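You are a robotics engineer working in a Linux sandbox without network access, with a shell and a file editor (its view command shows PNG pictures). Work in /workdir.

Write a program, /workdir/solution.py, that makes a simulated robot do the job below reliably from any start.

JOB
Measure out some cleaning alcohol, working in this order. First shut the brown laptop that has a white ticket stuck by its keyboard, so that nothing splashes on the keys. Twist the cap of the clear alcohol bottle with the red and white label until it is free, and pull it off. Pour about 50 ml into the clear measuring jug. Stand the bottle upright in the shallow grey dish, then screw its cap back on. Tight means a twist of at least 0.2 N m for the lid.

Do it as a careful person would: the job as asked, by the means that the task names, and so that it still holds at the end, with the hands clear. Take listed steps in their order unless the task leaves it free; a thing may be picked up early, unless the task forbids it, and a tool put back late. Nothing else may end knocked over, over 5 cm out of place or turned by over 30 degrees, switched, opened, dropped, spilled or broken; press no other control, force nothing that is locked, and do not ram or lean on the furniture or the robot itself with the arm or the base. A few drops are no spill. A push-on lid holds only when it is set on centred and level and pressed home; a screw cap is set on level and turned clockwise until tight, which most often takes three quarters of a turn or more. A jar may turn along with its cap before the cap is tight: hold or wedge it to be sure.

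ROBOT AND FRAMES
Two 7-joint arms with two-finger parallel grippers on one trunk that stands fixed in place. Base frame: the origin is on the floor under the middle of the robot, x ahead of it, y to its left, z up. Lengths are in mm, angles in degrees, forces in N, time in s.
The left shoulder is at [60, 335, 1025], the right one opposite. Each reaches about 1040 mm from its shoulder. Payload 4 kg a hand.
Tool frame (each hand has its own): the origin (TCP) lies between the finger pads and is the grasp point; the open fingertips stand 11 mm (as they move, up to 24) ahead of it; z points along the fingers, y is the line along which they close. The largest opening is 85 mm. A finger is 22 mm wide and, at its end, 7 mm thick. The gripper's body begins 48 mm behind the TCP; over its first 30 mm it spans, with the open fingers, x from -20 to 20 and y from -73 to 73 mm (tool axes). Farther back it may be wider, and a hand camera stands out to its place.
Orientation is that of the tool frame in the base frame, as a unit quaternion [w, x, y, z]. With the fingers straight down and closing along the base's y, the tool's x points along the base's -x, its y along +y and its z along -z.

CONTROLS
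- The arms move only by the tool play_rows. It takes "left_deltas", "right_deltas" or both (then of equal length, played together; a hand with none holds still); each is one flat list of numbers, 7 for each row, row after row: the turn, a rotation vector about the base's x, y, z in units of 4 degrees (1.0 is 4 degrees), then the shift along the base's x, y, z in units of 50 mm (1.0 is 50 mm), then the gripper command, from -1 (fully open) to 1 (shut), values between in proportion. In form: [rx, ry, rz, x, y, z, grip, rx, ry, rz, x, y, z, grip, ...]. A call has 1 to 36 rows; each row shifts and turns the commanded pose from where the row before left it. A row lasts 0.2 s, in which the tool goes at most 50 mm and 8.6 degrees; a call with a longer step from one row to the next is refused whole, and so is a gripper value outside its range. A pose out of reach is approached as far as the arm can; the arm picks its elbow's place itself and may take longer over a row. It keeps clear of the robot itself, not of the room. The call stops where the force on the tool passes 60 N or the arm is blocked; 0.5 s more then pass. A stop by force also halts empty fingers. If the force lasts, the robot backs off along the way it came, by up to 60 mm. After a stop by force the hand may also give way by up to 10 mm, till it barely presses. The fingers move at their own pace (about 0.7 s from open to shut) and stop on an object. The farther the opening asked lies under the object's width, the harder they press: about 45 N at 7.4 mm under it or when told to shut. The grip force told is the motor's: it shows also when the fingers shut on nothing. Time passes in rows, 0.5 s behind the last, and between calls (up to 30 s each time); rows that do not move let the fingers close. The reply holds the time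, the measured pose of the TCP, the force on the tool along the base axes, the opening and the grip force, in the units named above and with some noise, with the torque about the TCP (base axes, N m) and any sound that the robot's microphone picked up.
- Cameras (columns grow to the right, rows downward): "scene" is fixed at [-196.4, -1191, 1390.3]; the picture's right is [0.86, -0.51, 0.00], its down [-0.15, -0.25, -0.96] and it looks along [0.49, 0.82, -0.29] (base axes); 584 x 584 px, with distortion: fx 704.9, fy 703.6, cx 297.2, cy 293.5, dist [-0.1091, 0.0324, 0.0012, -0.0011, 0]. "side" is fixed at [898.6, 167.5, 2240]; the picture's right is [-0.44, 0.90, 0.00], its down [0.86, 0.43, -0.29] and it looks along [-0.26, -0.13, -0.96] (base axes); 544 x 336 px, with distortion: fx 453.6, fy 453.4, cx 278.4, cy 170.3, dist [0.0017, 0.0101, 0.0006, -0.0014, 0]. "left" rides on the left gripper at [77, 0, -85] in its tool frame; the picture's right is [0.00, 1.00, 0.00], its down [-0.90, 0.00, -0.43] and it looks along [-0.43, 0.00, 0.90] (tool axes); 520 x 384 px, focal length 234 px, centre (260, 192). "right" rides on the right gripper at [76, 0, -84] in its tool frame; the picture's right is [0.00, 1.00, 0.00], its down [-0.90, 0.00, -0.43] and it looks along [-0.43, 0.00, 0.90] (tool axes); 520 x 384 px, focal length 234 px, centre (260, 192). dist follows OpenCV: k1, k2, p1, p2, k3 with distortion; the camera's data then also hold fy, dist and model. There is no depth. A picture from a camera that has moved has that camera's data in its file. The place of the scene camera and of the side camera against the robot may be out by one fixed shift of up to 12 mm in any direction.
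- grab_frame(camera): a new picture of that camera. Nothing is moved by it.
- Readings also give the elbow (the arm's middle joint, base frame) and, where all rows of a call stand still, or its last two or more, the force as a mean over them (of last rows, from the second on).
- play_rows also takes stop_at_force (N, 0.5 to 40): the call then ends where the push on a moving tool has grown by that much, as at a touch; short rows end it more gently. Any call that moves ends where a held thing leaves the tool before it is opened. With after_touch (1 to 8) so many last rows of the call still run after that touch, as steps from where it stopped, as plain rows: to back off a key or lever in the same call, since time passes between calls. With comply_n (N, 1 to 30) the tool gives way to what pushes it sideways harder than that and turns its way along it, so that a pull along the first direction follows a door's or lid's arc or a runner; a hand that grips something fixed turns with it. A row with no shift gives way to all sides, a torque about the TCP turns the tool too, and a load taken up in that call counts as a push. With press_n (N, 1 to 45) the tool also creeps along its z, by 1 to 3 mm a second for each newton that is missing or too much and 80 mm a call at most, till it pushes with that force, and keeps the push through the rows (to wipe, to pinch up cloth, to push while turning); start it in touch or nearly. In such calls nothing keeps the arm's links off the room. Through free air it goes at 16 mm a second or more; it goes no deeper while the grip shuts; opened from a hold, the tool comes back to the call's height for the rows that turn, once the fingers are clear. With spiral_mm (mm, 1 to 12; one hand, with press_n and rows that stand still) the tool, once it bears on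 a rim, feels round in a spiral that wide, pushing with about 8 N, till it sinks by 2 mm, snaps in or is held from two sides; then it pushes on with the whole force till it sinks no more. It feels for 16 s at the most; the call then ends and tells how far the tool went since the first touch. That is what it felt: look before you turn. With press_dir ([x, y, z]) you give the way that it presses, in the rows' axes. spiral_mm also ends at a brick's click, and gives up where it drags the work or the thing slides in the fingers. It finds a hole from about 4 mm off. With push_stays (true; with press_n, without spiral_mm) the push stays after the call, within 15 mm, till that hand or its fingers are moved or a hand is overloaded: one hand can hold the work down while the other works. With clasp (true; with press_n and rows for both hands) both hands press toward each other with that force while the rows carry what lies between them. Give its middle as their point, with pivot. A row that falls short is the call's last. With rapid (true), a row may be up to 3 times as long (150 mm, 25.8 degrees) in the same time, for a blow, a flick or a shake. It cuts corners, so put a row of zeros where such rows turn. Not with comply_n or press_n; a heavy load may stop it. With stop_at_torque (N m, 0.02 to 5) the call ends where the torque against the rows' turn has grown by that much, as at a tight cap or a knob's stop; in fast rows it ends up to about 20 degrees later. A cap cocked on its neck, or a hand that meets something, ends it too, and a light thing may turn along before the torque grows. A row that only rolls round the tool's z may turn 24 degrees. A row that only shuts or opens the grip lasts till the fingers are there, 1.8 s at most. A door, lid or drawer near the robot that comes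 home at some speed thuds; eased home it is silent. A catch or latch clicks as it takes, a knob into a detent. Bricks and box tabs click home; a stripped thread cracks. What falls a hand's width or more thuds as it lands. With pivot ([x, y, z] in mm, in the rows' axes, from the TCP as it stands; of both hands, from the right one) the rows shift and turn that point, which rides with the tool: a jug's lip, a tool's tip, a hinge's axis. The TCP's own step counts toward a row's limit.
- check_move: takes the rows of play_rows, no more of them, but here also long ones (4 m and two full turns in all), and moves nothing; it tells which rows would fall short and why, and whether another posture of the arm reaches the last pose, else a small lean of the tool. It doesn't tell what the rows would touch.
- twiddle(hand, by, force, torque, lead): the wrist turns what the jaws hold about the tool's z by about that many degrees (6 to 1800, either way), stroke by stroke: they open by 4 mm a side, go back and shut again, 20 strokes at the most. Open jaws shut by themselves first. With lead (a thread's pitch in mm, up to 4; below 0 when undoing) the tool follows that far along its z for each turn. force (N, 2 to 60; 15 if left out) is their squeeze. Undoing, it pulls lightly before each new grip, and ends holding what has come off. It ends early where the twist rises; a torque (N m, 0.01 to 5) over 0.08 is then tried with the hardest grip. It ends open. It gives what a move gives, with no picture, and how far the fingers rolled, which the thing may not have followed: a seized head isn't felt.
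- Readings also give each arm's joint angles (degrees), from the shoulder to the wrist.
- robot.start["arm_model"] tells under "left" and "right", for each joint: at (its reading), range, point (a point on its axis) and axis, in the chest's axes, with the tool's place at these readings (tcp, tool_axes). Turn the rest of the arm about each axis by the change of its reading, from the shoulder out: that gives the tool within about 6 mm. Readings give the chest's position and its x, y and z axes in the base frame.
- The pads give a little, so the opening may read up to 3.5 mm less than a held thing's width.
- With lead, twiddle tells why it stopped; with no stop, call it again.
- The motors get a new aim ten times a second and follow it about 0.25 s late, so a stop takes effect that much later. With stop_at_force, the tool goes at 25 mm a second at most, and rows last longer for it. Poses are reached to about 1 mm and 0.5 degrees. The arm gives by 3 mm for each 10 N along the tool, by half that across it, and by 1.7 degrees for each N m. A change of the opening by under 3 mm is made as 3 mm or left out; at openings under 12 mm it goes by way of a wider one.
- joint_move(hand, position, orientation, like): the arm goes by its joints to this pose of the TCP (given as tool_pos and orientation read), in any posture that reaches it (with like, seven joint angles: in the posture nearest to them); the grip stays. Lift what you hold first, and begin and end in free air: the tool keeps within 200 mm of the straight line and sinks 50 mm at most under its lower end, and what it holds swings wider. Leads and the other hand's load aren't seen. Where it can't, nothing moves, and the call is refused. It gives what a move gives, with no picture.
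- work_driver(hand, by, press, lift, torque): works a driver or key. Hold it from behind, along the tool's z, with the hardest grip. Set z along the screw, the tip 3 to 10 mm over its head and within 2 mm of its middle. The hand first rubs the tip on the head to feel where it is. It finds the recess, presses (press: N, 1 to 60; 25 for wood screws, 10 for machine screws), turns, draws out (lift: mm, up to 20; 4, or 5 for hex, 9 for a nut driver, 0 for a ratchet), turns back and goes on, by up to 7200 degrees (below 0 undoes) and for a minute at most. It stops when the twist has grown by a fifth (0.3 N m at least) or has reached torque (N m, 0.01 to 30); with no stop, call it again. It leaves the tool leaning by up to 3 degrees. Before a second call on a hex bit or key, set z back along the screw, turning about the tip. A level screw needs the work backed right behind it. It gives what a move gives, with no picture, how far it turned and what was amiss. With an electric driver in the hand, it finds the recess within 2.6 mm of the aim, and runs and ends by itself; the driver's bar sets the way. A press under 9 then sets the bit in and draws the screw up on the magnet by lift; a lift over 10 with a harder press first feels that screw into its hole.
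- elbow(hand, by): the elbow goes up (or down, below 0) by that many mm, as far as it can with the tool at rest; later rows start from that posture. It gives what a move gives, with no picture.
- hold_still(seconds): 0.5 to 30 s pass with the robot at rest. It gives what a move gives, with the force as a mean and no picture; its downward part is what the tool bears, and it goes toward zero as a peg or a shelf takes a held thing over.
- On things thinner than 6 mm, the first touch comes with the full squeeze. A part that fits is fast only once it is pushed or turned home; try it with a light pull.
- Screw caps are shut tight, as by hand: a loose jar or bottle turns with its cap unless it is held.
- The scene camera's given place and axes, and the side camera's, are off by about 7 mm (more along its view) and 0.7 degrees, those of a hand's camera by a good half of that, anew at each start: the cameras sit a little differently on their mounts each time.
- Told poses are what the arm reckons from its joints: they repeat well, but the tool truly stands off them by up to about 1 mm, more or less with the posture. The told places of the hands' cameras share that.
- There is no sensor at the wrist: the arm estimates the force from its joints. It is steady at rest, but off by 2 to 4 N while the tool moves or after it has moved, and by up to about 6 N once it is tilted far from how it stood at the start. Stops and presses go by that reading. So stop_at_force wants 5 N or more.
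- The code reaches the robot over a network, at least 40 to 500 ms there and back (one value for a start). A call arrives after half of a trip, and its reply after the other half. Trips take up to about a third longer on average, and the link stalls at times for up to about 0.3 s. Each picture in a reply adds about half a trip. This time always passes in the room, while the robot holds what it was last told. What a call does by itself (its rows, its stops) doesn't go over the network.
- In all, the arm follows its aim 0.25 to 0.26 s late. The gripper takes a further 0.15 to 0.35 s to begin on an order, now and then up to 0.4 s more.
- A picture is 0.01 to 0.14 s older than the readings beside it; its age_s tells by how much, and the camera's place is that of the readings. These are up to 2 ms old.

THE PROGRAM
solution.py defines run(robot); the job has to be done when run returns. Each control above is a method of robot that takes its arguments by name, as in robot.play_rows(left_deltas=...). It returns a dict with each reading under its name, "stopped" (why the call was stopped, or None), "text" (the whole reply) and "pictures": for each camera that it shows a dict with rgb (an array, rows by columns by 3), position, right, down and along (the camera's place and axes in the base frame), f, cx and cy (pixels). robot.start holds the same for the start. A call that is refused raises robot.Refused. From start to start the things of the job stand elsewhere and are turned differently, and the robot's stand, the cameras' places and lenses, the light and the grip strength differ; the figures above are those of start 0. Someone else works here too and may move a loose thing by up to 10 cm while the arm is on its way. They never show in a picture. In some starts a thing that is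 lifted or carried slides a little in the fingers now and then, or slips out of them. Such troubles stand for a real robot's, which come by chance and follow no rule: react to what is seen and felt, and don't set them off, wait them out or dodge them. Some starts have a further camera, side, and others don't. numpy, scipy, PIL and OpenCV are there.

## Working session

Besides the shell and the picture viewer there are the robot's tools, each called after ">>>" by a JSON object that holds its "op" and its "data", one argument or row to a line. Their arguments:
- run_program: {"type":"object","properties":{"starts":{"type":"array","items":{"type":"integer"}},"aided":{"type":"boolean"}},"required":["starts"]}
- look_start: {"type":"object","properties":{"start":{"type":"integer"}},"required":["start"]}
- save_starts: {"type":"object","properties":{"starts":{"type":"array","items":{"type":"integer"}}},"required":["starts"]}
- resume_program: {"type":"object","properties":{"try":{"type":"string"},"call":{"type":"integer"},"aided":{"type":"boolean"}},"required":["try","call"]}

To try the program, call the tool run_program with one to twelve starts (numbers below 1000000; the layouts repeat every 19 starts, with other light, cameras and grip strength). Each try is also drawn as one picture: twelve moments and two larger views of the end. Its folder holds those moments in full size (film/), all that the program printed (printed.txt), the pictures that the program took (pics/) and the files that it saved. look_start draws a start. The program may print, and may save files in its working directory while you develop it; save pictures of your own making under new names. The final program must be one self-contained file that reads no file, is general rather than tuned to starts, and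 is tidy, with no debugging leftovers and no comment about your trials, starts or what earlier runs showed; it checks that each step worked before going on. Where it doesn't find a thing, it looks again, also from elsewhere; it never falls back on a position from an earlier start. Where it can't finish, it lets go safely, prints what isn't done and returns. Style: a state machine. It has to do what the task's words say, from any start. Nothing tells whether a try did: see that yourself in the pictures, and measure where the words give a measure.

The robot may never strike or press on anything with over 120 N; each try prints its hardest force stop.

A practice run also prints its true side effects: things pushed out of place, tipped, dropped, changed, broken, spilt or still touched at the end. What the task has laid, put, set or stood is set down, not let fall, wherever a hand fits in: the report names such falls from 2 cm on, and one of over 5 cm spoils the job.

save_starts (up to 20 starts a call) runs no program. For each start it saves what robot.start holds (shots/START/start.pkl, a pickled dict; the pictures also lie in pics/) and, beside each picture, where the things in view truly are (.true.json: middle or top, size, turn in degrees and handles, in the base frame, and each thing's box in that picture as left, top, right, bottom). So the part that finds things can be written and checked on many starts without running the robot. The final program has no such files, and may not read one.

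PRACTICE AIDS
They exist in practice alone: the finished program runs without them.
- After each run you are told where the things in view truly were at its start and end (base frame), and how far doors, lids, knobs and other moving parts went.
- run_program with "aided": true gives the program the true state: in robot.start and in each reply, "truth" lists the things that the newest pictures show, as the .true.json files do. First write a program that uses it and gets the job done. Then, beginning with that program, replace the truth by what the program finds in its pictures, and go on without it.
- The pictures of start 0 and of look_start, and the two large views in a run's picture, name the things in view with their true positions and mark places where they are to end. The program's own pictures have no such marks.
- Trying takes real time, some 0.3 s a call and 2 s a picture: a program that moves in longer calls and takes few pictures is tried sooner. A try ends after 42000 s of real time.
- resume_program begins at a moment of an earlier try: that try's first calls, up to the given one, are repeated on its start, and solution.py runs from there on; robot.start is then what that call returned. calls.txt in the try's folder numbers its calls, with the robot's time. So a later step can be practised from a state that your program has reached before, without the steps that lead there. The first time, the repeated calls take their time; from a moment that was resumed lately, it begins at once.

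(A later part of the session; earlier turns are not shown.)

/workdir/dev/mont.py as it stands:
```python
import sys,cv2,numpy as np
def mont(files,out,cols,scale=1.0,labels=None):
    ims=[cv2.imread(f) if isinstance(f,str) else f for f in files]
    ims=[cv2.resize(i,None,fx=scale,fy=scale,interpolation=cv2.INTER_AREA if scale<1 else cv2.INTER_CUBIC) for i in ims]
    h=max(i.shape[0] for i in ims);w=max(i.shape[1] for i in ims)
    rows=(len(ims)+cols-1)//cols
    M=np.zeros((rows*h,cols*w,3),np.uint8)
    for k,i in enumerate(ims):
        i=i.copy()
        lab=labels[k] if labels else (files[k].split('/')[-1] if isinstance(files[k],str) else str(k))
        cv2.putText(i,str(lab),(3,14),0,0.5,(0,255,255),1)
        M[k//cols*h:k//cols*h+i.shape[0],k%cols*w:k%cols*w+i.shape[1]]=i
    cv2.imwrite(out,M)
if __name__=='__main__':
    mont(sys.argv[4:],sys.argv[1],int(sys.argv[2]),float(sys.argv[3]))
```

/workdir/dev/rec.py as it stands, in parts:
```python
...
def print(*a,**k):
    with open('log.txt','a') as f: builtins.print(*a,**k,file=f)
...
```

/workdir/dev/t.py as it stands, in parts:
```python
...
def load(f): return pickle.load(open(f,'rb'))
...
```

```bash
cd /workdir && cat src/e_body.py && cat src/a_geom.py
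```

```text
# ---------------------------------------------------------------- the robot

LONGEST_LEVER, IN_THE_WAY = 800.0, 11.0
MOST_ROLL = {"left": 85.0, "right": 180.0}  # the left wrist has to keep room to roll on for pouring


class Trouble(Exception):
    """A step did not work."""


class Arm:
    """One arm's kinematics, from the robot's own model of it."""

    def __init__(self, model, chest, most_roll):
        self.at, self.most_roll = np.array(model["at"]), most_roll
        self.low, self.high = np.array(model["range"], float).T
        self.points, self.axes = np.array(model["point"]) + chest, unit(model["axis"])
        self.tcp, self.tool = np.array(model["tcp"]) + chest, np.array(model["tool_axes"]).T
        self.shoulder = np.append(self.points[0, :2], self.points[1, 2])
        self.upper = np.linalg.norm(self.points[3] - self.shoulder)
        self.fore = np.linalg.norm(self.points[5] - self.points[3])
        self.hand = np.linalg.norm(self.tcp - self.points[5])

    def forward(self, angles):
        r, t, points, axes = np.eye(3), np.zeros(3), [], []
        for point, axis, change in zip(self.points, self.axes, angles - self.at):
            points.append(r @ point + t)
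            axes.append(r @ axis)
            q = turn(axes[-1], change)
            r, t = q @ r, q @ (t - points[-1]) + points[-1]
        return r @ self.tcp + t, r @ self.tool, np.array(points), np.array(axes)

    def solve(self, pose, angles):
        """Joint angles for the pose, with the rolling joints drawn to their middles, or None."""
        angles = np.array(angles, float)
        for step in range(50):
            tcp, tool, points, axes = self.forward(angles)
            miss = np.append(pose[0] - tcp, 200 * np.radians(rotvec(pose[1] @ tool.T)))
            if step > 20 and np.linalg.norm(miss) < 1:
                return angles
            jacobian = np.hstack([np.cross(axes, tcp - points), 200 * axes]).T
            inverse = jacobian.T @ np.linalg.inv(jacobian @ jacobian.T + 100 * np.eye(6))
            pull = -angles * [0, 0, 0.3, 0, 0.03, 0, 0.03] * (step < 20)
            change = np.degrees(inverse @ miss) + pull - inverse @ jacobian @ pull
            angles = np.clip(angles + change * min(1, 20 / np.abs(change).max()), self.low + 3, self.high - 3)
        return None

    def postures(self, pose):
        """Elbow-up postures for the pose, first those that leave the wrist most room to turn both ways."""
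        base = np.sign(self.axes[0, 2]) * azimuth_of(self.elbow_and_wrist(pose)[1] - self.shoulder)
        found = [self.solve(pose, [base, 25, 0, 95, roll, bend, 0]) for bend in (-45, 45) for roll in (-60, 60)]
        found = sorted((q for q in found if q is not None and abs(q[2]) < 45 and q[6] < self.most_roll),
                       key=lambda q: np.sum(q[[2, 4, 6]] ** 2 * [3, 1, 1]))
        return [q for k, q in enumerate(found) if all(np.abs(q - better).max() > 30 for better in found[:k])]

    def gets_down(self, pose, top):
        """Whether the arm comes down to the pose from a height, with no rolling joint near its end."""
        ends = [(q, self.solve(pose, q)) for q in self.postures(self.column(pose, top)[-1])]
        return any(low is not None and np.abs([high[::2], low[::2]]).max() < 150 for high, low in ends)

    def elbow_and_wrist(self, pose):
        wrist = pose[0] - self.hand * pose[1][:, 2]
        along, span = unit(wrist - self.shoulder), np.linalg.norm(wrist - self.shoulder)
        out = min((span ** 2 + self.upper ** 2 - self.fore ** 2) / (2 * span), self.upper)
        return self.shoulder + out * along + np.sqrt(self.upper ** 2 - out ** 2) * unit(UP - along[2] * along), wrist

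    def spare_reach(self, pose):
        """About how many mm farther out than this pose the arm reaches and can still lift itself."""
        wrist = pose[0] - self.hand * pose[1][:, 2]
        lever = 0.6 * apart(wrist, self.shoulder) + 0.4 * apart(pose[0], self.shoulder)
        return min(self.upper + self.fore - 8 - np.linalg.norm(wrist - self.shoulder), LONGEST_LEVER - lever)

    def slack(self, pose):
        """About how many mm the pose lies within all the arm's limits; below 0 outside them."""
        elbow, wrist = self.elbow_and_wrist(pose)
        bend = np.degrees(np.arccos(np.clip(unit(wrist - elbow) @ pose[1][:, 2], -1, 1)))
        return min(self.spare_reach(pose), np.linalg.norm(wrist - self.shoulder) - 265, 4 * (self.high[5] - 8 - bend))

    def column(self, pose, top):
        """Poses from this one up to a height: straight up, but inward where the arm would not reach."""
        poses, inward = [pose], heading(azimuth_of(self.shoulder - pose[0]))
        for place, _ in between(pose, moved(pose, (top - pose[0][2]) * UP), 25, 1) if top > pose[0][2] + 5 else []:
            lifted = moved(poses[-1], (place[2] - poses[-1][0][2]) * UP)
            lack = min(0.15 * (place[2] - pose[0][2]), 30) - self.spare_reach(lifted)
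            poses.append(moved(lifted, np.clip(lack, 0, 20) * inward))
        return poses


def moved(pose, by):
    return pose[0] + by, pose[1]


def between(a, b, step, degrees):
    """Poses on the straight way from a to b, eased in and out."""
    spin = rotvec(b[1] @ a[1].T)
    rows = max(np.linalg.norm(b[0] - a[0]) / step, np.linalg.norm(spin) / degrees)
    n = int(np.ceil(rows)) + (2 if rows > 2 else 0) or 1
    speed = np.minimum(1, np.minimum(np.arange(1, n + 1), np.arange(n, 0, -1)) / 3) if rows > 2 else np.ones(n)
    return [(a[0] + s * (b[0] - a[0]), from_rotvec(s * spin) @ a[1]) for s in np.cumsum(speed) / speed.sum()]


def route(*stations, step=35.0, degrees=6.0):
    """Poses on straight lines from the first station through the others."""
    return [pose for a, b in zip(stations, stations[1:]) for pose in between(a, b, step, degrees)]


class Body:
    """The robot's controls in terms of poses: (place, axes) of a tool in the base frame."""

    def __init__(self, robot):
        self.robot, self.reply = robot, robot.start
        chest = np.array(self.reply["chest position"])
        self.arms = {h: Arm(self.reply["arm_model"][h], chest, MOST_ROLL[h]) for h in HANDS}
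        self.asked = {h: 85.0 for h in HANDS}
        self.mounts = {h: told_mount(self.reply["pictures"][h], self.pose(h)) for h in HANDS}
        self.settled = True

    def pose(self, hand):
        return pose_in(self.reply, hand)

    def opening(self, hand):
        return self.reply[hand + "_grip_width"]

    def wound(self, hand):
        """Whether one of the arm's rolling joints has too little room left."""
        arm, rolls = self.arms[hand], self.reply[hand + "_joint angles"][::2]
        return np.abs(rolls).max() > arm.high[::2].min() - 35 or rolls[-1] > arm.most_roll

    def holds(self, hand):
        """Whether something keeps the fingers wider than they were told to be."""
        return self.opening(hand) > self.asked[hand] + 3

    def rest(self, seconds=0.5):
        self.reply, self.settled = self.robot.hold_still(seconds=seconds), True

    def shot(self, hand):
        """A new picture with the tool's pose and opening."""
        if not self.settled:
            self.rest()
        return self.robot.grab_frame(camera=hand)["pictures"][hand], self.pose(hand), self.opening(hand)

    def look(self, hand):
        return View(*self.shot(hand), self.mounts[hand])

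    def correct_mount(self, hand):
        """Finds where the camera truly sits, from the open fingers in the first picture."""
        start = self.robot.start
        view = View(start["pictures"][hand], pose_in(start, hand), self.opening(hand), self.mounts[hand])
        shift = mount_error([view])
        if shift is not None:
            self.mounts[hand] = self.mounts[hand][0] + shift, self.mounts[hand][1]

    def rows(self, hand, poses):
        rows, before = [], self.pose(hand)
        for pose in poses:
            rows.append([*(rotvec(pose[1] @ before[1].T) / 4), *((pose[0] - before[0]) / 50),
                         1 - 2 * self.asked[hand] / 85])
            before = pose
        return [{hand + "_deltas": [float(v) for row in rows[i:i + 36] for v in row]}
                for i in range(0, len(rows), 36)]

    def follow(self, hand, poses, **options):
        """Plays one row for each pose; tells why it stopped early, or None."""
        for call in self.rows(hand, poses):
            self.reply, self.settled = self.robot.play_rows(**call, **options), False
            if self.reply["stopped"]:
                break
        return self.reply["stopped"]

    def can_follow(self, hand, poses):
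        poses = poses[::-1][::int(np.ceil(len(poses) / 36))][::-1]
        return "would fall short" not in self.robot.check_move(**self.rows(hand, poses)[0])["text"]

    def arrived(self, hand, pose):
        here = self.pose(hand)
        return np.linalg.norm(here[0] - pose[0]) < 5 and np.linalg.norm(rotvec(here[1] @ pose[1].T)) < 3

    def move(self, hand, *stations, step=35.0, degrees=6.0, **options):
        """Goes through the poses on straight lines."""
        poses = route(self.pose(hand), *stations, step=step, degrees=degrees)
        stopped = self.follow(hand, poses, **options)
        if not stopped and not self.arrived(hand, poses[-1]):
            stopped = self.follow(hand, between(self.pose(hand), poses[-1], step / 2, degrees / 2), **options)
        if stopped or not self.arrived(hand, poses[-1]):
            raise Trouble(f"the {hand} hand did not get to its place: {stopped or 'out of reach'}")

    def lower(self, hand, *stations, step=26.0):
        """Goes down through the poses slowly, feeling for anything that stands in the way."""
        self.move(hand, *stations, step=step, stop_at_force=IN_THE_WAY)

    def shift(self, hand, by, step=35.0):
        place, axes = self.pose(hand)
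        self.move(hand, (place + by, axes), step=step)

    def touch(self, hand, by, force, step=2.5):
        """Shifts slowly till something resists with that force; tells whether something did."""
        place, axes = self.pose(hand)
        shares = np.linspace(0, 1, int(np.linalg.norm(by) / step) + 2)[1:]
        return bool(self.follow(hand, [(place + s * by, axes) for s in shares], stop_at_force=force))

    def by_joints(self, hand, pose, like, may_halve=True):
        """Goes to a pose in a posture; by way of the posture half way there if it is refused in one go."""
        x, y, z, w = Rotation.from_matrix(pose[1]).as_quat().tolist()
        try:
            self.reply = self.robot.joint_move(hand=hand, position=pose[0].tolist(),
                                               orientation=[w, x, y, z], like=like.tolist())
        except self.robot.Refused:
            middle = (like + self.reply[hand + "_joint angles"]) / 2
            halfway = self.arms[hand].forward(middle)[:2]
            if not may_halve or halfway[0][2] < min(pose[0][2], self.pose(hand)[0][2]) - 50:
                raise
            self.by_joints(hand, halfway, middle, False)
            self.by_joints(hand, pose, like, False)
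        self.settled = False
        if self.reply["stopped"]:
            raise Trouble(f"the {hand} arm was stopped: {self.reply['stopped']}")

    def swing(self, hand, pose, *onward):
        """Goes to a pose in free air by the joints, into a posture from which the arm can go on to the other poses."""
        postures = self.arms[hand].postures(pose)
        if len(postures) > 1:
            postures.append(postures[0])  # if none will do, it ends in the best
        for like in postures:
            with contextlib.suppress(self.robot.Refused):
                self.by_joints(hand, pose, like)
                if not onward or self.can_follow(hand, route(pose, *onward)):
                    break
        if not self.arrived(hand, pose):
            self.move(hand, pose)

    def grip(self, hand, opening):
        self.asked[hand] = opening
        self.follow(hand, [self.pose(hand)])

"""Shuts the laptop, uncaps the alcohol bottle, pours 50 ml into the jug, stands the bottle in the dish and caps it.

The left hand shuts the lid and handles the bottle; the right hand handles the cap and keeps watch.
Things are found by fitting models of their edges to the pictures of the hands' cameras.
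Lengths are in mm, angles in degrees, forces in N.
"""
import collections
import contextlib

import cv2
import numpy as np
from scipy.optimize import least_squares
from scipy.spatial.transform import Rotation

UP = np.array([0.0, 0.0, 1.0])
HANDS = ("left", "right")


# ---------------------------------------------------------------- geometry

def unit(v):
    v = np.asarray(v, float)
    return v / np.linalg.norm(v, axis=-1, keepdims=True)


def apart(a, b):
    """The level distance between two places."""
    return float(np.linalg.norm((a - b)[:2]))


def turn(axis, degrees):
    x, y, z = unit(axis)
    k = np.array([[0, -z, y], [z, 0, -x], [-y, x, 0]])
    a = np.radians(degrees)
    return np.eye(3) + np.sin(a) * k + (1 - np.cos(a)) * k @ k


def rotvec(matrix):
    return Rotation.from_matrix(matrix).as_rotvec(degrees=True)


def from_rotvec(vector):
    return Rotation.from_rotvec(vector, degrees=True).as_matrix()


def heading(azimuth):
    a = np.radians(azimuth)
    return np.stack([np.cos(a), np.sin(a), 0 * a], -1)


def azimuth_of(v):
    return float(np.degrees(np.arctan2(v[1], v[0])))


def tool_axes(azimuth, pitch):
    """Tool frame with the fingers along azimuth, pitch below level, and the camera on top."""
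    c, s = np.cos(np.radians(pitch)), np.sin(np.radians(pitch))
    z = heading(azimuth) * c - UP * s
    x = heading(azimuth) * s + UP * c
    return np.column_stack([x, np.cross(z, x), z])


def pose_in(reply, hand):
    w, x, y, z = reply[hand + "_orientation"]
    return np.array(reply[hand + "_tool_pos"], float), Rotation.from_quat([x, y, z, w]).as_matrix()


def box(xs, ys, zs):
    return np.array([[x, y, z] for x in xs for y in ys for z in zs], float)


def line(a, b, n):
    """Points inside the segment a-b, each with its direction."""
    a, b = np.asarray(a, float), np.asarray(b, float)
    return a + np.outer((np.arange(n) + 0.5) / n, b - a), np.tile(unit(b - a), (n, 1))


def fingertip(opening):
    """How far the fingertips stand ahead of the TCP."""
    return float(np.interp(opening, [0, 30, 45, 60, 75, 85], [24, 22.8, 21, 18.3, 14.5, 11]))
```

```bash
cd /workdir && cat src/c_flat.py && ls dev runs | head -150 && cat dev/mk2.sh dev/lg.sh dev/ed.py
```

```text
# ---------------------------------------------------------------- laptop, dish and jug

JUG = dict(height=145.0, radius=60.0)
LAPTOP = dict(hinge=26.0, lid=270.0, depth=277.0, half=192.0, shut=32.0)
DISH = dict(half=(65.0, 45.0), rim=12.0)


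def joined(curves):
    return np.vstack([c[0] for c in curves]), np.vstack([c[1] for c in curves])


def sides(xs, ys, z, spacing):
    """The four sides of a level rectangle, counter-clockwise."""
    corners = box(xs, ys, (z,))[[0, 2, 3, 1, 0]]
    return [line(a + 3 * unit(b - a), b - 3 * unit(b - a), max(3, int(np.linalg.norm(b - a) / spacing)))
            for a, b in zip(corners, corners[1:])]


def jug_rim():
    angles = np.linspace(0, 360, 61)
    radii = np.interp(np.abs(angles - 180), np.arange(0, 43, 6), [71, 69.7, 67, 63.5, 61.3, 60, 59.3, 59])
    rim = heading(angles) * radii[:, None] + (JUG["height"] - 1) * UP
    return (rim[1:] + rim[:-1]) / 2, unit(np.diff(rim, axis=0))


# Level edges in each thing's own frame, with heights over the desk, and how they look.
# The laptop's origin lies under its hinge, with x away from its user; its edges are the ticket's
# and the keyboard's. The jug's x points to its handle.
SHAPES = {
    "laptop": [(joined(sides((-250, -211), (-163, -100), 20, 5)), "light", "fall", 0.04),
               (joined(sides((-168, -44), (-172, 172), 20, 18)), "light", "rise", 0.06)],
    "dish": [(side, "light", "fall", 0.07) for side in sides((-65, 65), (-45, 45), 11, 8)],
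    "jug": [(jug_rim(), "light", "line", 0.02)],
}
TURNS = {"laptop": np.arange(-45, 46, 2.5), "dish": np.arange(0, 180, 5), "jug": np.arange(0, 360, 12)}
LEAST_MATCH = {"laptop": 0.5, "dish": 0.33, "jug": 0.55}


class Placed:
    """Where a thing stands: its origin on the desk and its turn."""

    def __init__(self, x, y, z, yaw):
        self.origin, self.yaw, self.axes = np.array([x, y, z], float), float(yaw), turn(UP, yaw)

    def point(self, own):
        return np.asarray(own, float) @ self.axes.T + self.origin

    def own(self, points):
        return (points - self.origin) @ self.axes


def shape_edges(name, placed, views):
    return [Edge(view, (placed.point(points), tangents @ placed.axes.T), *looks)
            for (points, tangents), *looks in SHAPES[name] for view in views]


def likely_places(name, views, around, span, count=4, cell=3.0):
    """The places and turns on the desk at which the pictures hold most of a thing's edges."""
    n = int(span / cell)
    rim = int(max(np.linalg.norm(part[0][0][:, :2], axis=1).max() for part in SHAPES[name]) / cell) + 2
    steps = np.arange(-n - rim, n + rim + 1) * cell
    grid = box(steps, steps, (0,)).reshape(len(steps), len(steps), 3) + around
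    score, evidence = np.zeros((len(TURNS[name]), 2 * n + 1, 2 * n + 1), np.float32), {}
    for (points, tangents), *looks in SHAPES[name]:
        level = grid + points[0, 2] * UP
        weight = np.maximum(sum(view.sees(level) * 1.0 for view in views), 1) ** -0.7
        for plane, yaw in zip(score, TURNS[name]):
            cells = np.round(points @ turn(UP, yaw).T / cell).astype(int) + rim
            for (i, j, _), tangent in zip(cells, tangents):
                way = round((azimuth_of(tangent) + yaw) / 22.5) % 16 * 22.5
                if (way, *looks) not in evidence:
                    total = sum(Edge(view, (level, heading(way)), *looks).strength() for view in views)
                    evidence[(way, *looks)] = (total * weight).astype(np.float32)
                plane += evidence[(way, *looks)][i:i + 2 * n + 1, j:j + 2 * n + 1]
    best, found = score.max(0), []
    for _ in range(count):
        i, j = np.unravel_index(best.argmax(), best.shape)
        found.append((*grid[i + rim, j + rim, :2], TURNS[name][score[:, i, j].argmax()]))
        best[max(i - 6, 0):i + 7, max(j - 6, 0):j + 7] = -np.inf
    return found


def find_shape(name, views, around, span):
    """Finds the laptop, the dish or the jug within span of a place on the desk, or gives None."""
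    def model(p):
        return shape_edges(name, Placed(p[0], p[1], around[2], p[2]), views)

    for guess in likely_places(name, views, around, span):
        x, y, _ = fit_edges(model, guess, (6, 6, 8), (5, 3.5))[0]
        yaw = max(TURNS[name], key=lambda yaw: edge_score(model((x, y, yaw))))
        (x, y, yaw), shares = fit_edges(model, (x, y, yaw), (6, 6, 8), (3.5, 3))
        seen = np.array([e.visible().mean() for e in model((x, y, yaw))]).reshape(-1, len(views))
        if np.min((shares.reshape(seen.shape) * seen).sum(1) / np.maximum(seen.sum(1), 0.8)) > LEAST_MATCH[name]:
            return Placed(x, y, around[2], yaw)
    return None


def still_there(name, placed, before, now):
    """Whether a thing's edges, as far as they are not hidden, lie where an earlier picture from there shows them."""
    for old, new in zip(shape_edges(name, placed, [before]), shape_edges(name, placed, [now])):
        (was, normal, found), (lies, _, again) = old.match(2.5), new.match(2.5)
        same = again & (np.abs(((lies - was) * normal).sum(1)) < 1.2)
        compared = found & new.visible()
        if compared.sum() >= 4 and same[compared].mean() < 0.45:
            return False
    return True


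def cluttered(view, points, plain):
    """Which points do not look like bare desk, whose colour is that of most of the plain points."""
    uv = view.project(points)
    rough = np.ptp([view.sample(view.layers["light"], uv + step) for step in ((0, 0), (2, 0), (0, 2))], axis=0) > 0.07
    colour = np.log((view.sample(view.rgb, uv) + 10) / np.median(view.sample(view.rgb, view.project(plain)) + 10, 0))
    odd = (np.abs(colour.mean(-1)) > 0.5) | (np.abs(colour[..., 0] - colour[..., 2]) > 0.2)
    return rough | odd | ~view.sees(points)


def disc(inner, outer):
    return np.vstack([r * heading(np.arange(0, 360, 15)) for r in np.arange(inner, outer, 4)])


def bare_spots(views, around):
    """Places near one on the desk, each with the share of its surroundings that does not look like bare desk."""
    spots = around + box(range(-300, 301, 20), range(-440, 301, 20), (0,))
    plain = spots[np.linalg.norm(spots - around, axis=1) < 160]
    near, far = (np.min([cluttered(view, spots[:, None] + ring, plain).mean(1) for view in views], 0)
                 for ring in (disc(3, 56), disc(90, 130)))
    return list(zip(spots, near + 0.15 * far))


def lid_angle(views, laptop):
    """How far the lid stands open, from the edges of its dark outline."""
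    def score(angle):
        out = np.array([-np.cos(np.radians(angle)), 0, np.sin(np.radians(angle))])
        corners = [laptop.point(r * out + [0, side * LAPTOP["half"], LAPTOP["hinge"]])
                   for r, side in ((40, -1), (LAPTOP["lid"], -1), (LAPTOP["lid"], 1), (40, 1))]
        total = 0
        for view in views:
            facing = np.cross(corners[1] - corners[0], corners[2] - corners[1]) @ (view.eye - corners[0]) > 0
            curve = joined([line(a, b, 20) for a, b in zip(corners, corners[1:])])
            total += Edge(view, curve, "light", "rise" if facing else "fall", 0.06).strength().sum()
            inside = np.vstack([line(a, b, 8)[0] for a, b in zip(line(corners[0], corners[1], 8)[0],
                                                                 line(corners[3], corners[2], 8)[0])])
            light = view.sample(view.rgb.mean(2), view.project(inside))
            total -= np.sum((light > np.median(view.rgb)) * view.sees(inside))
        return total

    angles = np.arange(0, 125.0)
    return float(angles[np.convolve([score(a) for a in angles], np.ones(3), "same").argmax()])
dev:
bump.py
cal.py
drop.py
drop2.py
dry.py
ed.py
farjug.py
jugpic.py
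kin.py
layouts.pk
lg.sh
log.py
mk.sh
mk2.sh
mont.py
moved.py
probe.py
rec.py
slides.py
strokes.py
summ.py
t.py
t_find.py
t_held.py
t_pour.py
t_yaw.py
unused.py
vis.py
x1.py
x2.py
x3.py
x4.py
x5.py
x_lib.py

runs:
002_start0
003_start4
004_start4
005_start4
006_start4
007_start4
008_start100
008_start101
008_start102
008_start103
009_start104
009_start105
009_start106
009_start107
009_start108
009_start109
009_start110
009_start111
009_start112
009_start113
009_start114
009_start115
010_start116
010_start117
010_start118
010_start119
011_start120
011_start121
011_start122
011_start123
012_start124
012_start125
012_start126
012_start127
013_start124
013_start125
013_start126
013_start127
014_start124
015_start124
016_start124
017_start141
017_start143
017_start145
017_start150
018_start150
019_start150
020_start146
020_start148
020_start153
020_start160
021_start150
022_start158
022_start159
022_start161
022_start165
022_start166
022_start167
022_start168
022_start172
023_start176
023_start180
023_start182
023_start186
024_start187
024_start189
024_start190
024_start192
024_start193
024_start194
024_start199
024_start201
025_start196
025_start197
025_start198
025_start200
025_start202
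025_start203
025_start204
025_start207
026_start197
026_start204
026_start210
026_start211
026_start212
026_start213
026_start214
026_start215
026_start216
026_start217
026_start218
026_start219
027_start220
027_start221
027_start222
027_start224
027_start226
027_start238
028_start220
029_start220
029_start227
030_start220
030_start221
030_start222
030_start224
031_start240
031_start241
031_start242
031_start243
031_start244
031_start245
031_start246
031_start247
#!/bin/bash
cd /workdir; cat src/*.py dev/rec.py "$@" > solution.py
#!/bin/bash
# compact log: states on one line, troubles in full
for d in "$@"; do echo "== $d"; grep -v 'head pan, tilt: \[[^]]*\]$\|^  #\|stroke to\|: force$\|torque grew' runs/$d/log.txt | sed -E 's/ real [0-9]+ q .* low elbows \[([0-9]+), ([0-9]+)\]//; s/^> ([a-z_]+) t ([0-9]+)\.[0-9]/>\1 \2/' | cut -c1-${W:-200} | awk '/^>/{printf "%s ",$0; n=1; next}{if(n)print ""; n=0; print}' | uniq -c | sed 's/^ *1 //' | head -${N:-40}; echo; done
def sub(f,a,b):
    s=open(f).read(); assert s.count(a)==1,(f,a,s.count(a)); open(f,'w').write(s.replace(a,b))
def block(f,start,end,new):
    s=open(f).read(); assert s.count(start)==1,(f,start,s.count(start)); i=s.index(start); j=s.index(end,i+1) if end else len(s); open(f,'w').write(s[:i]+new+s[j:])
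A,B,C,D,E,F,G=['/workdir/src/'+n+'.py' for n in 'a_geom b_view c_flat d_bottle e_body f_plan g_job'.split()]
```

```bash
cd /workdir && cat dev/t.py dev/log.py dev/drop2.py; ls shots | tr '\n' ' '
```

```text
import os; os.environ["OMP_NUM_THREADS"]="1"; os.environ["OPENBLAS_NUM_THREADS"]="1"
import sys,glob,json,pickle,os,time
sys.path.insert(0,'/workdir/dev')
for _f in sorted(glob.glob('/workdir/src/*.py')): exec(compile(open(_f).read(),_f,'exec'))
from mont import mont
np.set_printoptions(precision=2,suppress=True,linewidth=170)
def load(f): return pickle.load(open(f,'rb'))
def truth(s):
    th={}
    for f in glob.glob(f'/workdir/shots/{s}/pics/*.true.json'):
        for t in json.load(open(f))['things']: th[t['name']]=t
    return th
_M={}
def mount_of(s,h):
    if (s,h) not in _M:
        st=load(f'/workdir/shots/{s}/start.pkl'); m=told_mount(st['pictures'][h],pose_in(st,h))
        e=mount_error([View(st['pictures'][h],pose_in(st,h),85,m)]); _M[s,h]=(m[0]+e,m[1])
    return _M[s,h]
def sview(s,h):
    st=load(f'/workdir/shots/{s}/start.pkl'); return View(st['pictures'][h],pose_in(st,h),st[h+'_grip_width'],mount_of(s,h))
def pview(f,h,s):
    d=load(f); return View(d['pic'],pose_in(d['last'],h),d['last'][h+'_grip_width'],mount_of(s,h))
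def show(v,edges=(),k=2,gamma=1,pts=None,mask=False):
    im=(255*(np.clip(v.rgb,0,255)/255)**gamma).astype(np.uint8)[...,::-1]
    if mask: im=im.copy(); im[v.free<.5]//=2; im[...,0][v.free<.5]+=90
    im=cv2.resize(im,None,fx=k,fy=k,interpolation=cv2.INTER_CUBIC)
    P=[e.points for e in edges if e.view is v]+([pts] if pts is not None else [])
    for p in P:
        for u,w in v.project(p).reshape(-1,2):
            if abs(u)<3000 and abs(w)<3000: cv2.circle(im,(int((u+.5)*k),int((w+.5)*k)),1,(0,255,0),-1)
    return im
def sproj(p,X):
    c=(np.asarray(X,float)-p['position'])@np.array([p['right'],p['down'],p['along']]).T
    K=np.array([[p['f'],0,p['cx']],[0,p['fy'],p['cy']],[0,0,1]])
    return cv2.projectPoints(c.reshape(-1,1,3),np.zeros(3),np.zeros(3),K,np.array(p['dist'],float))[0].reshape(-1,2)
def rundir(s): return sorted(glob.glob(f'/workdir/runs/*_start{s}'))[-1]
def rmounts(d):
    f=d+'/mounts.pk'
    if os.path.exists(f): return load(f)
    st=load(d+'/start.pkl'); M={}
    for h in HANDS:
        m=told_mount(st['pictures'][h],pose_in(st,h)); e=mount_error([View(st['pictures'][h],pose_in(st,h),85,m)]); M[h]=(m[0]+e,m[1])
    try: pickle.dump(M,open(f,'wb'))
    except OSError: pass
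    return M
def rviews(d,pat='*',start=False,M=None):
    M=M or rmounts(d); V=[]; T={}
    if start:
        st=load(d+'/start.pkl')
        V=[View(st['pictures'][h],pose_in(st,h),85,M[h]) for h in HANDS]
    for f in sorted(glob.glob(d+f'/[0-9]{pat}.pkl')):
        h=f[:-4].split('_')[-1]
        if h not in HANDS: continue
        x=load(f); v=View(x['pic'],pose_in(x['last'],h),x['last'][h+'_grip_width'],M[h]); v.truth=x['truth']; v.name=os.path.basename(f)[:-4]; v.last=x['last']; V.append(v)
    return V
def tr(T,name):
    if name=='jug':
        t=T['measuring jug']; return np.array(t['centre'])[:2]-14.5*heading(t['yaw'])[:2],t['yaw']
    if name=='dish': return np.array(T['parts dish']['centre'][:2]),90
    return np.array(T['ticketed laptop lid']['pivot'][:2]),1.15
def pmap(f,items):
    from multiprocessing import Pool
    cv2.setNumThreads(0)
    with Pool(2) as p: return p.map(f,list(items))
def _fmt(o):
    if isinstance(o,Round): return 'R%s lean %.1f'%(o.foot,o.lean())
    if isinstance(o,Placed): return 'P%s %.0f'%(o.origin[:2],o.yaw)
    if isinstance(o,tuple): return _fmt(o[0])+(' m%.2f'%o[1] if isinstance(o[1],float) else '')
    if isinstance(o,(float,np.floating)): return '%.1f'%o
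    return str(o)
REC=[None]; DEPTH=[0]
def _logged(name):
    f=globals()[name]
    def g(*a,**k):
        DEPTH[0]+=1
        try: o=f(*a,**k)
        finally: DEPTH[0]-=1
        if DEPTH[0]: return o
        r=REC[0]; ex=''
        T=r.truth
        try:
            b=o[0] if isinstance(o,tuple) else o
            if isinstance(b,Round):
                if 'cap' in name: ex='err %s tilt %s'%(b.at(8)-T['lid']['centre'],T['lid'].get('tilt'))+' intool %s'%b.in_tool(pose_in(r.last,'right')).foot
                else: ex='err %s'%(b.at(84)-T['alcohol bottle']['centre'])
            if isinstance(o,Placed) and a[0]=='jug': ex='err %s'%(o.origin[:2]-np.array(T['measuring jug']['centre'][:2])+14.5*heading(T['measuring jug']['yaw'])[:2])
            if isinstance(o,Placed) and a[0]=='dish': ex='err %s'%(o.origin[:2]-T['parts dish']['centre'][:2])
        except Exception: pass
        if name=='fit_held' and o: ex+=' intool %s'%o.in_tool(a[0].tool).foot
        print('  #%d'%r.n,name,a[0] if isinstance(a[0],str) else '',_fmt(o),ex); return o
    globals()[name]=g
for _n in 'find_bottle fit_standing fit_with_mount fit_held cap_height liquid_level fit_cap find_cap fit_neck find_shape lid_angle still_there'.split(): _logged(_n)
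_Job=Job; _run=run
class Job(_Job):
    def __getattribute__(s,name):
        f=object.__getattribute__(s,name)
        if sys._getframe(1).f_code.co_name=='run' and callable(f):
            r=REC[0]; r.tag=name; print('>',name,'t',r.last['clock'],'real %d'%(time.time()-r.t0),'q',*[np.round(r.last[h+'_joint angles']).astype(int).tolist() for h in HANDS],'low elbows',r.low); r.low=[9999,9999]; JOB[0]=s
        return f
JOB=[None]
def run(robot):
    r=REC[0]=Rec(robot)
    try: _run(r)
    except Exception: print(traceback.format_exc()[-1200:]); builtins.print('CRASH')
    print('> end t',r.last['clock'],'real %d'%(time.time()-r.t0))
def _measure(self):
    t,before=self.tilted,self.level; o=_Job.measure(self)
    print('POUR full %.1f from %.1f tilt %s to %s'%(self.full,before,t,self.level),'held',self.held.foot,self.held.axis.round(3).tolist()); return o
Job.measure=_measure
_lower=Body.lower; DROPPED=[]
def _seed(body): return int(abs(body.robot.start['left_tool_pos'][0]*10))
def _drop_lower(self,hand,*st,**k):
    case=_seed(self)%4
    if REC[0].tag=='put_cap_down' and not DROPPED and case<3:
        DROPPED.append(1)
        _lower(self,hand,*st[:len(st)-(1,1,4)[case]],**k); print('   TEST DROP case',case,'from',self.pose(hand)[0])
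        self.grip(hand,45.0); self.grip(hand,CAP_GRIP)
        if case==1 and _seed(self)%8==1: globals()['find_cap']=lambda *a: None; print('   TEST LOST')
        raise Trouble('test drop')
    _lower(self,hand,*st,**k)
Body.lower=_drop_lower
def _stay(self):
    cap, obstacles = self.cap, self.later_obstacles()
    natural = azimuth_of(cap.foot - self.right.shoulder)
    free = max(way_down(self.right, cap_grasp(cap, natural + a, CAP_PITCH), obstacles) for a in range(-45, 76, 15))
    clutter = cluttered(self.cap_view, cap.foot + disc(32, 50), cap.foot + disc(32, 70)).mean()
    o=_Job.cap_may_stay(self); print('   STAY',o,cap.foot,cap.axis,'free %.0f clutter %.2f'%(free,clutter)); return o
Job.cap_may_stay=_stay
0 1 10 11 12 13 14 15 16 17 18 2 3 4 5 6 7 8 9 
```

```bash
cd /workdir && cat dev/rec.py && ls runs/033_start254 | head -80 && cat runs/033_start254/log.txt | cut -c1-170 | head -60
```

```text
import pickle, time, sys
np.set_printoptions(precision=1, suppress=True, linewidth=170)
import builtins, traceback
def print(*a,**k):
    with open('log.txt','a') as f: builtins.print(*a,**k,file=f)
class Rec:
    """records every picture with readings and truth"""
    def __init__(s, robot):
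        s.r=robot; s.start=robot.start; s.Refused=robot.Refused; s.last=robot.start; s.truth={}; s.n=0; s.low=[9999,9999]; s.tag='x'; s.t0=time.time()
        s.note(robot.start)
        if 'pictures' in s.start: pickle.dump({k:v for k,v in s.start.items()},open('start.pkl','wb'))
    def note(s,o):
        if 'left_tool_pos' in o: s.last=o; s.low=[min(a,int(o[h+'_elbow'][2])) for a,h in zip(s.low,HANDS)]
        for t in o.get('truth') or []: s.truth[t['name']]=t
    def __getattr__(s,name):
        def f(**kw):
            try: o=getattr(s.r,name)(**kw)
            except s.Refused as e: print('REFUSED',name,e); raise
            s.note(o)
            extra=[l for l in o['text'].split('\n') if not l.startswith(('left','right','chest','clock','taken','every row','stops so far','head pan'))]
            if [l for l in extra if 'lasted' not in l] or 'would fall short' in o['text']: print('   [%s] %s'%(name,(' | '.join(extra) or o['text']).replace('; the commanded pose now lies on the row\'s line, as far along as the tool got','').replace('the force on the tool changed by as much as was asked','force')[:260]))
            if name=='grab_frame':
                s.n+=1; c=kw['camera']
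                pickle.dump(dict(pic=o['pictures'][c],truth=dict(s.truth),last={k:v for k,v in s.last.items() if k not in('pictures','truth')}),open('%03d_%s_%s.pkl'%(s.n,s.tag,c),'wb'))
            return o
        return f
    def show(s,h,tag=''):
        o=s.last; print(tag,'t',o['clock'],'real %d'%(time.time()-s.t0),h,o[h+'_tool_pos'],'F',o[h+'_force'],'T',o[h+'_ft_torque'],'w',o[h+'_grip_width'],o[h+'_gripper_force'],'q',np.round(o[h+'_joint angles']).astype(int).tolist(),'elb',int(o[h+'_elbow'][2]))
001_survey_left.pkl
002_survey_right.pkl
003_survey_right.pkl
004_shut_lid_right.pkl
005_shut_lid_left.pkl
006_go_to_bottle_left.pkl
007_take_bottle_left.pkl
008_take_bottle_left.pkl
009_take_bottle_left.pkl
010_take_bottle_left.pkl
011_uncap_left.pkl
012_uncap_right.pkl
013_uncap_left.pkl
014_uncap_left.pkl
015_uncap_left.pkl
016_uncap_left.pkl
017_uncap_right.pkl
018_find_jug_right.pkl
019_search_cap_left.pkl
020_search_cap_right.pkl
021_search_cap_right.pkl
022_search_cap_right.pkl
023_search_cap_right.pkl
024_search_cap_right.pkl
025_search_cap_right.pkl
026_search_cap_right.pkl
027_search_cap_right.pkl
028_search_cap_right.pkl
029_search_cap_right.pkl
030_go_to_bottle_left.pkl
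031_take_bottle_left.pkl
032_take_bottle_left.pkl
033_take_bottle_left.pkl
034_take_bottle_left.pkl
035_go_to_jug_right.pkl
036_go_to_jug_left.pkl
037_go_to_jug_left.pkl
038_pour_left.pkl
039_pour_right.pkl
040_measure_left.pkl
041_pour_left.pkl
042_pour_right.pkl
043_measure_left.pkl
044_go_to_dish_left.pkl
045_go_to_dish_right.pkl
046_stand_bottle_left.pkl
047_stand_bottle_right.pkl
048_stand_bottle_left.pkl
049_stand_bottle_left.pkl
050_let_go_left.pkl
calls.txt
film
film.png
log.txt
pics
printed.txt
solution.py
start.pkl
> survey t 0.0 real 0 q [-12, 13, -43, 76, 9, 94, 150] [37, 10, -1, 77, 0, 93, 142] low elbows [1436, 1439]
  #3 find_bottle  R[694.7 -58.6 761.4] lean 0.0 err [-3.3 -0.6  1.4]
  #3 find_shape laptop P[900.8 244.1] 1 
  #3 find_shape dish P[ 797.3 -120.4] 90 err [-2.7 -0.4]
  #3 find_shape jug P[ 543.6 -145.5] 254 err [-2.1 -0.5]
  #3 lid_angle  70.0 
> shut_lid t 37.6 real 118 q [22, -32, -10, 130, 34, 38, -52] [-44, -20, 6, 125, -48, 60, 84] low elbows [1379, 1420]
  #4 still_there laptop True 
   [play_rows] stopped in row 17 (left hand): force
  #5 find_shape laptop None 
> go_to_bottle t 72.3 real 229 q [10, 29, 11, 72, -5, 64, -1] [-44, -20, 6, 125, -48, 60, 84] low elbows [1327, 1420]
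  #6 find_bottle  R[697.9 -58.  760.9] lean 0.0 err [-0.1  0.   0.9]
> take_bottle t 87.5 real 270 q [-1, 66, 6, 47, 99, -96, -65] [-44, -20, 6, 125, -48, 60, 84] low elbows [1197, 1421]
  #7 fit_standing  R[697.7 -58.6 759.7] lean 0.0 err [-0.3 -0.6 -0.3]
  #8 fit_standing  R[697.7 -58.2 759.8] lean 0.0 err [-0.3 -0.2 -0.2]
  #9 fit_standing  R[697.5 -59.1 759.4] lean 0.0 err [-0.5 -1.1 -0.6]
  #9 fit_with_mount  R[697.7 -58.3 759.8] lean 0.0 err [-0.3 -0.3 -0.2]
  #10 fit_held  R[697.5 -58.5 759. ] lean 0.5 err [-0.5 -1.2 -1. ] intool [-80.2   0.2  17.4]
  #10 cap_height  155.2 
  #10 liquid_level  71.4 
> uncap t 108.3 real 334 q [9, 81, 5, 46, 94, -83, -54] [-44, -20, 6, 125, -48, 60, 84] low elbows [1081, 1421]
  #11 fit_held  R[697.5 -58.5 758.9] lean 0.6 err [-0.5 -1.3 -1.1] intool [-80.4   0.2  17.4]
  #11 cap_height  155.2 
  #12 fit_cap  R[696.9 -57.7 914.9] lean 0.0 m1.00 err [-1.1  0.3 -1.1] tilt 0 intool [-37.9   0.   54. ]
   stroke to az 68 Tz -0.04 -0.36 F [2.0, 1.2, 3.5] w 29.6 elbows 1093 1269 q [-17, 55, -54, 74, 15, 40, 47]
  #13 fit_held  R[697.6 -58.1 758.8] lean 0.7 err [-0.4 -1.1 -1.2] intool [-80.4   0.2  17.3]
  #13 cap_height  156.2 
   stroke to az 68 Tz 0.09 -0.21 F [1.1, 1.4, 2.9] w 29.3 elbows 1093 1268 q [-17, 55, -54, 74, 15, 40, 47]
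  #14 fit_held  R[697.6 -58.3 758.9] lean 0.4 err [-0.4 -1.  -1.1] intool [-80.2   0.1  17.7]
  #14 cap_height  157.2 
   stroke to az 68 Tz -0.02 -0.18 F [1.6, 0.5, -0.5] w 29.6 elbows 1092 1268 q [-17, 55, -54, 73, 14, 41, 48]
  #15 fit_held  R[697.2 -58.9 759.2] lean 0.4 err [-0.4 -1.3 -0.8] intool [-80.2   0.1  17.5]
  #15 cap_height  158.2 
   stroke to az 68 Tz 0.04 -0.13 F [0.6, 2.2, 3.2] w 29.3 elbows 1092 1268 q [-17, 55, -54, 74, 15, 41, 48]
  #16 fit_held  R[697.4 -58.9 759.1] lean 0.3 err [ 0.5 -1.3 -0.9] intool [-80.2   0.1  17.5]
  #16 cap_height  158.2 
  #17 fit_cap  R[697.2 -57.1 979. ] lean 0.0 m0.67 err [-0.8 -0.1 -1. ] tilt 1 intool [-11.4   0.1  24. ]
> put_cap_down t 173.9 real 640 q [9, 81, 5, 46, 94, -83, -55] [-16, 51, -56, 68, 13, 48, 46] low elbows [1092, 1266]
   [play_rows] heard: thud | stopped in row 15 (right hand): the held thing left the tool; the commanded pose is now the measured one
put_cap_down: the right hand did not get to its place: stopped in row 15 (right hand): the held thing left the tool; the commanded pose is now the measured one
> recover t 180.3 real 669 q [9, 81, 5, 46, 94, -83, -54] [-44, 21, -42, 110, 2, 16, 19] low elbows [1092, 1419]
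   [hold_still] heard: thud
> find_jug t 190.2 real 705 q [9, 81, 5, 46, 94, -83, -54] [-45, -20, 5, 125, -48, 61, 85] low elbows [1092, 1420]
  #18 find_shape jug P[ 545.7 -144.7] 254 err [-0.1  0.3]
> search_cap t 194.7 real 724 q [9, 81, 5, 46, 94, -83, -54] [-19, -10, 4, 127, -45, 54, 90] low elbows [1092, 1437]
  #19 fit_held  R[697.4 -58.8 759. ] lean 0.4 err [-0.4 -1.3 -1. ] intool [-80.2   0.2  17.5]
  #19 cap_height  None 
  #20 find_cap  None 
  #21 find_cap  None 
  #22 find_cap  None 
  #23 find_cap  None 
  #24 find_cap  None 
  #25 find_cap  None 
  #26 find_cap  None 
  #27 find_cap  None 
  #28 find_cap  None 
  #29 find_cap  None 
The cap was not found on the desk.
> go_to_bottle t 321.9 real 1060 q [22, -32, -11, 130, 34, 39, -52] [20, 10, 4, 107, 39, 36, -63] low elbows [1083, 1411]
  #30 find_bottle  R[697.  -58.5 760.9] lean 0.0 err [0.  0.5 0.9]
```

View /workdir/start0/pics/000_side.png

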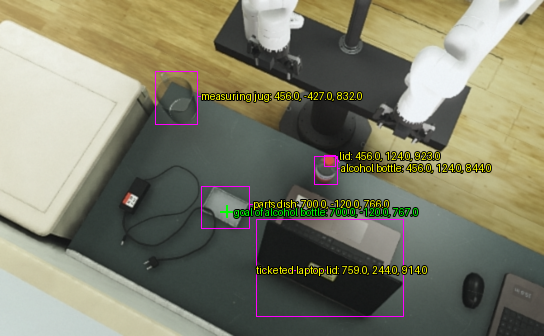

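View /workdir/start0/pics/000_scene.png

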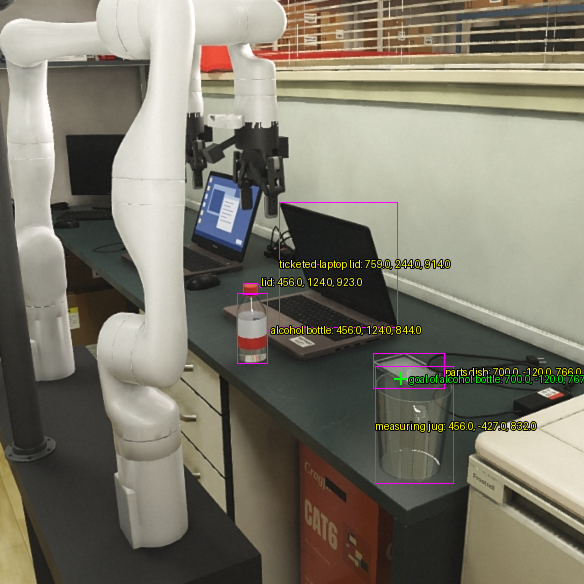

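```bash
cd /workdir && cat > dev/x6.py <<'EOF'
exec(open('/workdir/dev/t.py').read())
import re
for d in sorted(glob.glob('/workdir/runs/0[23][0-9]_start*')):
    if int(d.split('/')[-1][:3])<24 or not os.path.exists(d+'/log.txt'): continue
    fs=sorted(glob.glob(d+'/*_put_cap_down_right.pkl'))
    f0=sorted(glob.glob(d+'/*_take_bottle_left.pkl'))
    if not f0: continue
    T=load(f0[0])['truth']
    if 'parts dish' not in T: continue
    dish=np.array(T['parts dish']['centre'][:2]); b=np.array(T['alcohol bottle']['centre'][:2]); j=np.array(T['measuring jug']['centre'][:2])
    log=open(d+'/log.txt').read()
    slip='left the tool' in log
    c=np.array(load(fs[0])['truth']['lid']['centre'][:2]) if fs else np.array([np.nan]*2)
    print(d.split('/')[-1],'bottle',(b-dish).round(),'jug',(j-dish).round(),'cap',(c-dish).round(),'way %.0f'%np.linalg.norm(c-b),'SLIP' if slip else '')
EOF
python3 dev/x6.py
```

```text
024_start187 bottle [-239.  222.] jug [-126. -171.] cap [-204.   22.] way 203 
024_start189 bottle [-247.   87.] jug [-134. -279.] cap [-179.  -66.] way 167 
024_start190 bottle [-244.  244.] jug [-244. -307.] cap [-184.  -41.] way 291 SLIP
024_start192 bottle [-243.  226.] jug [-187. -252.] cap [-180.    4.] way 231 SLIP
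024_start193 bottle [-284.  150.] jug [-171. -248.] cap [-202.   -1.] way 172 
024_start194 bottle [-188.   70.] jug [-186. -277.] cap [-179.  -80.] way 150 SLIP
024_start199 bottle [-100.  -20.] jug [-196. -195.] cap [-200.   96.] way 153 SLIP
024_start201 bottle [-192.   80.] jug [-234. -198.] cap [ -79. -280.] way 377 
025_start196 bottle [-254.   27.] jug [ -78. -259.] cap [-180.  -98.] way 145 
025_start197 bottle [-102.   62.] jug [-258.  -39.] cap [-178. -221.] way 293 
025_start198 bottle [-257.   45.] jug [-187. -162.] cap [-240. -278.] way 323 
025_start200 bottle [-271.  114.] jug [ -53. -281.] cap [-185.  -96.] way 227 
025_start202 bottle [-134.  -16.] jug [-152. -224.] cap [  42. -177.] way 239 
025_start203 bottle [-269.   56.] jug [-196. -121.] cap [-185. -303.] way 369 SLIP
025_start204 bottle [-244.  100.] jug [-225. -226.] cap [-180.   20.] way 102 
025_start207 bottle [-229.  103.] jug [ -90. -288.] cap [-182.  -59.] way 169 
026_start197 bottle [-102.   62.] jug [-258.  -39.] cap [-198. -222.] way 300 
026_start204 bottle [-244.  100.] jug [-225. -226.] cap [-120.  -60.] way 202 
026_start210 bottle [-164.   34.] jug [-247. -173.] cap [ -60. -283.] way 334 
026_start211 bottle [-243.  226.] jug [-187. -252.] cap [-180.   20.] way 215 
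026_start212 bottle [-284.  150.] jug [-171. -248.] cap [-203.    4.] way 167 
026_start213 bottle [-188.   70.] jug [-186. -277.] cap [-182.  -79.] way 149 
026_start214 bottle [-117.   60.] jug [-121. -201.] cap [-178.  -84.] way 156 
026_start215 bottle [-254.   27.] jug [ -78. -259.] cap [-181. -118.] way 162 
026_start216 bottle [-102.   62.] jug [-258.  -39.] cap [-184. -200.] way 275 
026_start217 bottle [-257.   45.] jug [-187. -162.] cap [-237. -281.] way 327 
026_start218 bottle [-100.  -20.] jug [-196. -195.] cap [-243.  -59.] way 148 
026_start219 bottle [-271.  114.] jug [ -53. -281.] cap [-180.  -38.] way 177 
027_start220 bottle [-192.   80.] jug [-234. -198.] cap [ -59. -280.] way 384 
027_start221 bottle [-134.  -16.] jug [-152. -224.] cap [  43. -180.] way 241 SLIP
027_start222 bottle [-269.   56.] jug [-196. -121.] cap [-205. -262.] way 324 
027_start224 bottle [-153.  -38.] jug [-121. -237.] cap [218.  19.] way 375 
027_start226 bottle [-229.  103.] jug [ -90. -288.] cap [-179.  -57.] way 168 
027_start238 bottle [-271.  114.] jug [ -53. -281.] cap [-195.  -19.] way 153 
029_start220 bottle [-192.   80.] jug [-234. -198.] cap [  22. -181.] way 338 
029_start227 bottle [-247.   87.] jug [-134. -279.] cap [-180.  -77.] way 177 SLIP
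033_start241 bottle [-269.   56.] jug [-196. -121.] cap [nan nan] way nan 
033_start244 bottle [-239.  222.] jug [-126. -171.] cap [nan nan] way nan 
033_start250 bottle [-284.  150.] jug [-171. -248.] cap [-201.   20.] way 154 
033_start251 bottle [-188.   70.] jug [-186. -277.] cap [-185.  -80.] way 150 SLIP
033_start252 bottle [-117.   60.] jug [-121. -201.] cap [nan nan] way nan 
033_start253 bottle [-254.   27.] jug [ -78. -259.] cap [nan nan] way nan 
033_start254 bottle [-102.   62.] jug [-258.  -39.] cap [nan nan] way nan SLIP
033_start255 bottle [-257.   45.] jug [-187. -162.] cap [nan nan] way nan 
033_start256 bottle [-100.  -20.] jug [-196. -195.] cap [-255.   -2.] way 156 
033_start257 bottle [-271.  114.] jug [ -53. -281.] cap [nan nan] way nan 
033_start258 bottle [-192.   80.] jug [-234. -198.] cap [nan nan] way nan 
033_start266 bottle [-244.  244.] jug [-244. -307.] cap [-179.   -1.] way 253 
```

```bash
cd /workdir && cat src/*.py > solution.py && python3 dev/unused.py; awk 'length>120' solution.py | wc -l; python3 -c "import solution; print('ok')"; rm -rf __pycache__; cp solution.py old/final_b.py; rm -rf old/src_final_b; cp -r src old/src_final_b; md5sum solution.py; grep -n "open(\|pickle\|truth\|import " solution.py
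```

```text
unused []
local likely_places {'plane'}
0
ok
7a3d53b862b7d68834973f95b4e507b9  solution.py
7:import collections
8:import contextlib
10:import cv2
11:import numpy as np
12:from scipy.optimize import least_squares
13:from scipy.spatial.transform import Rotation
```

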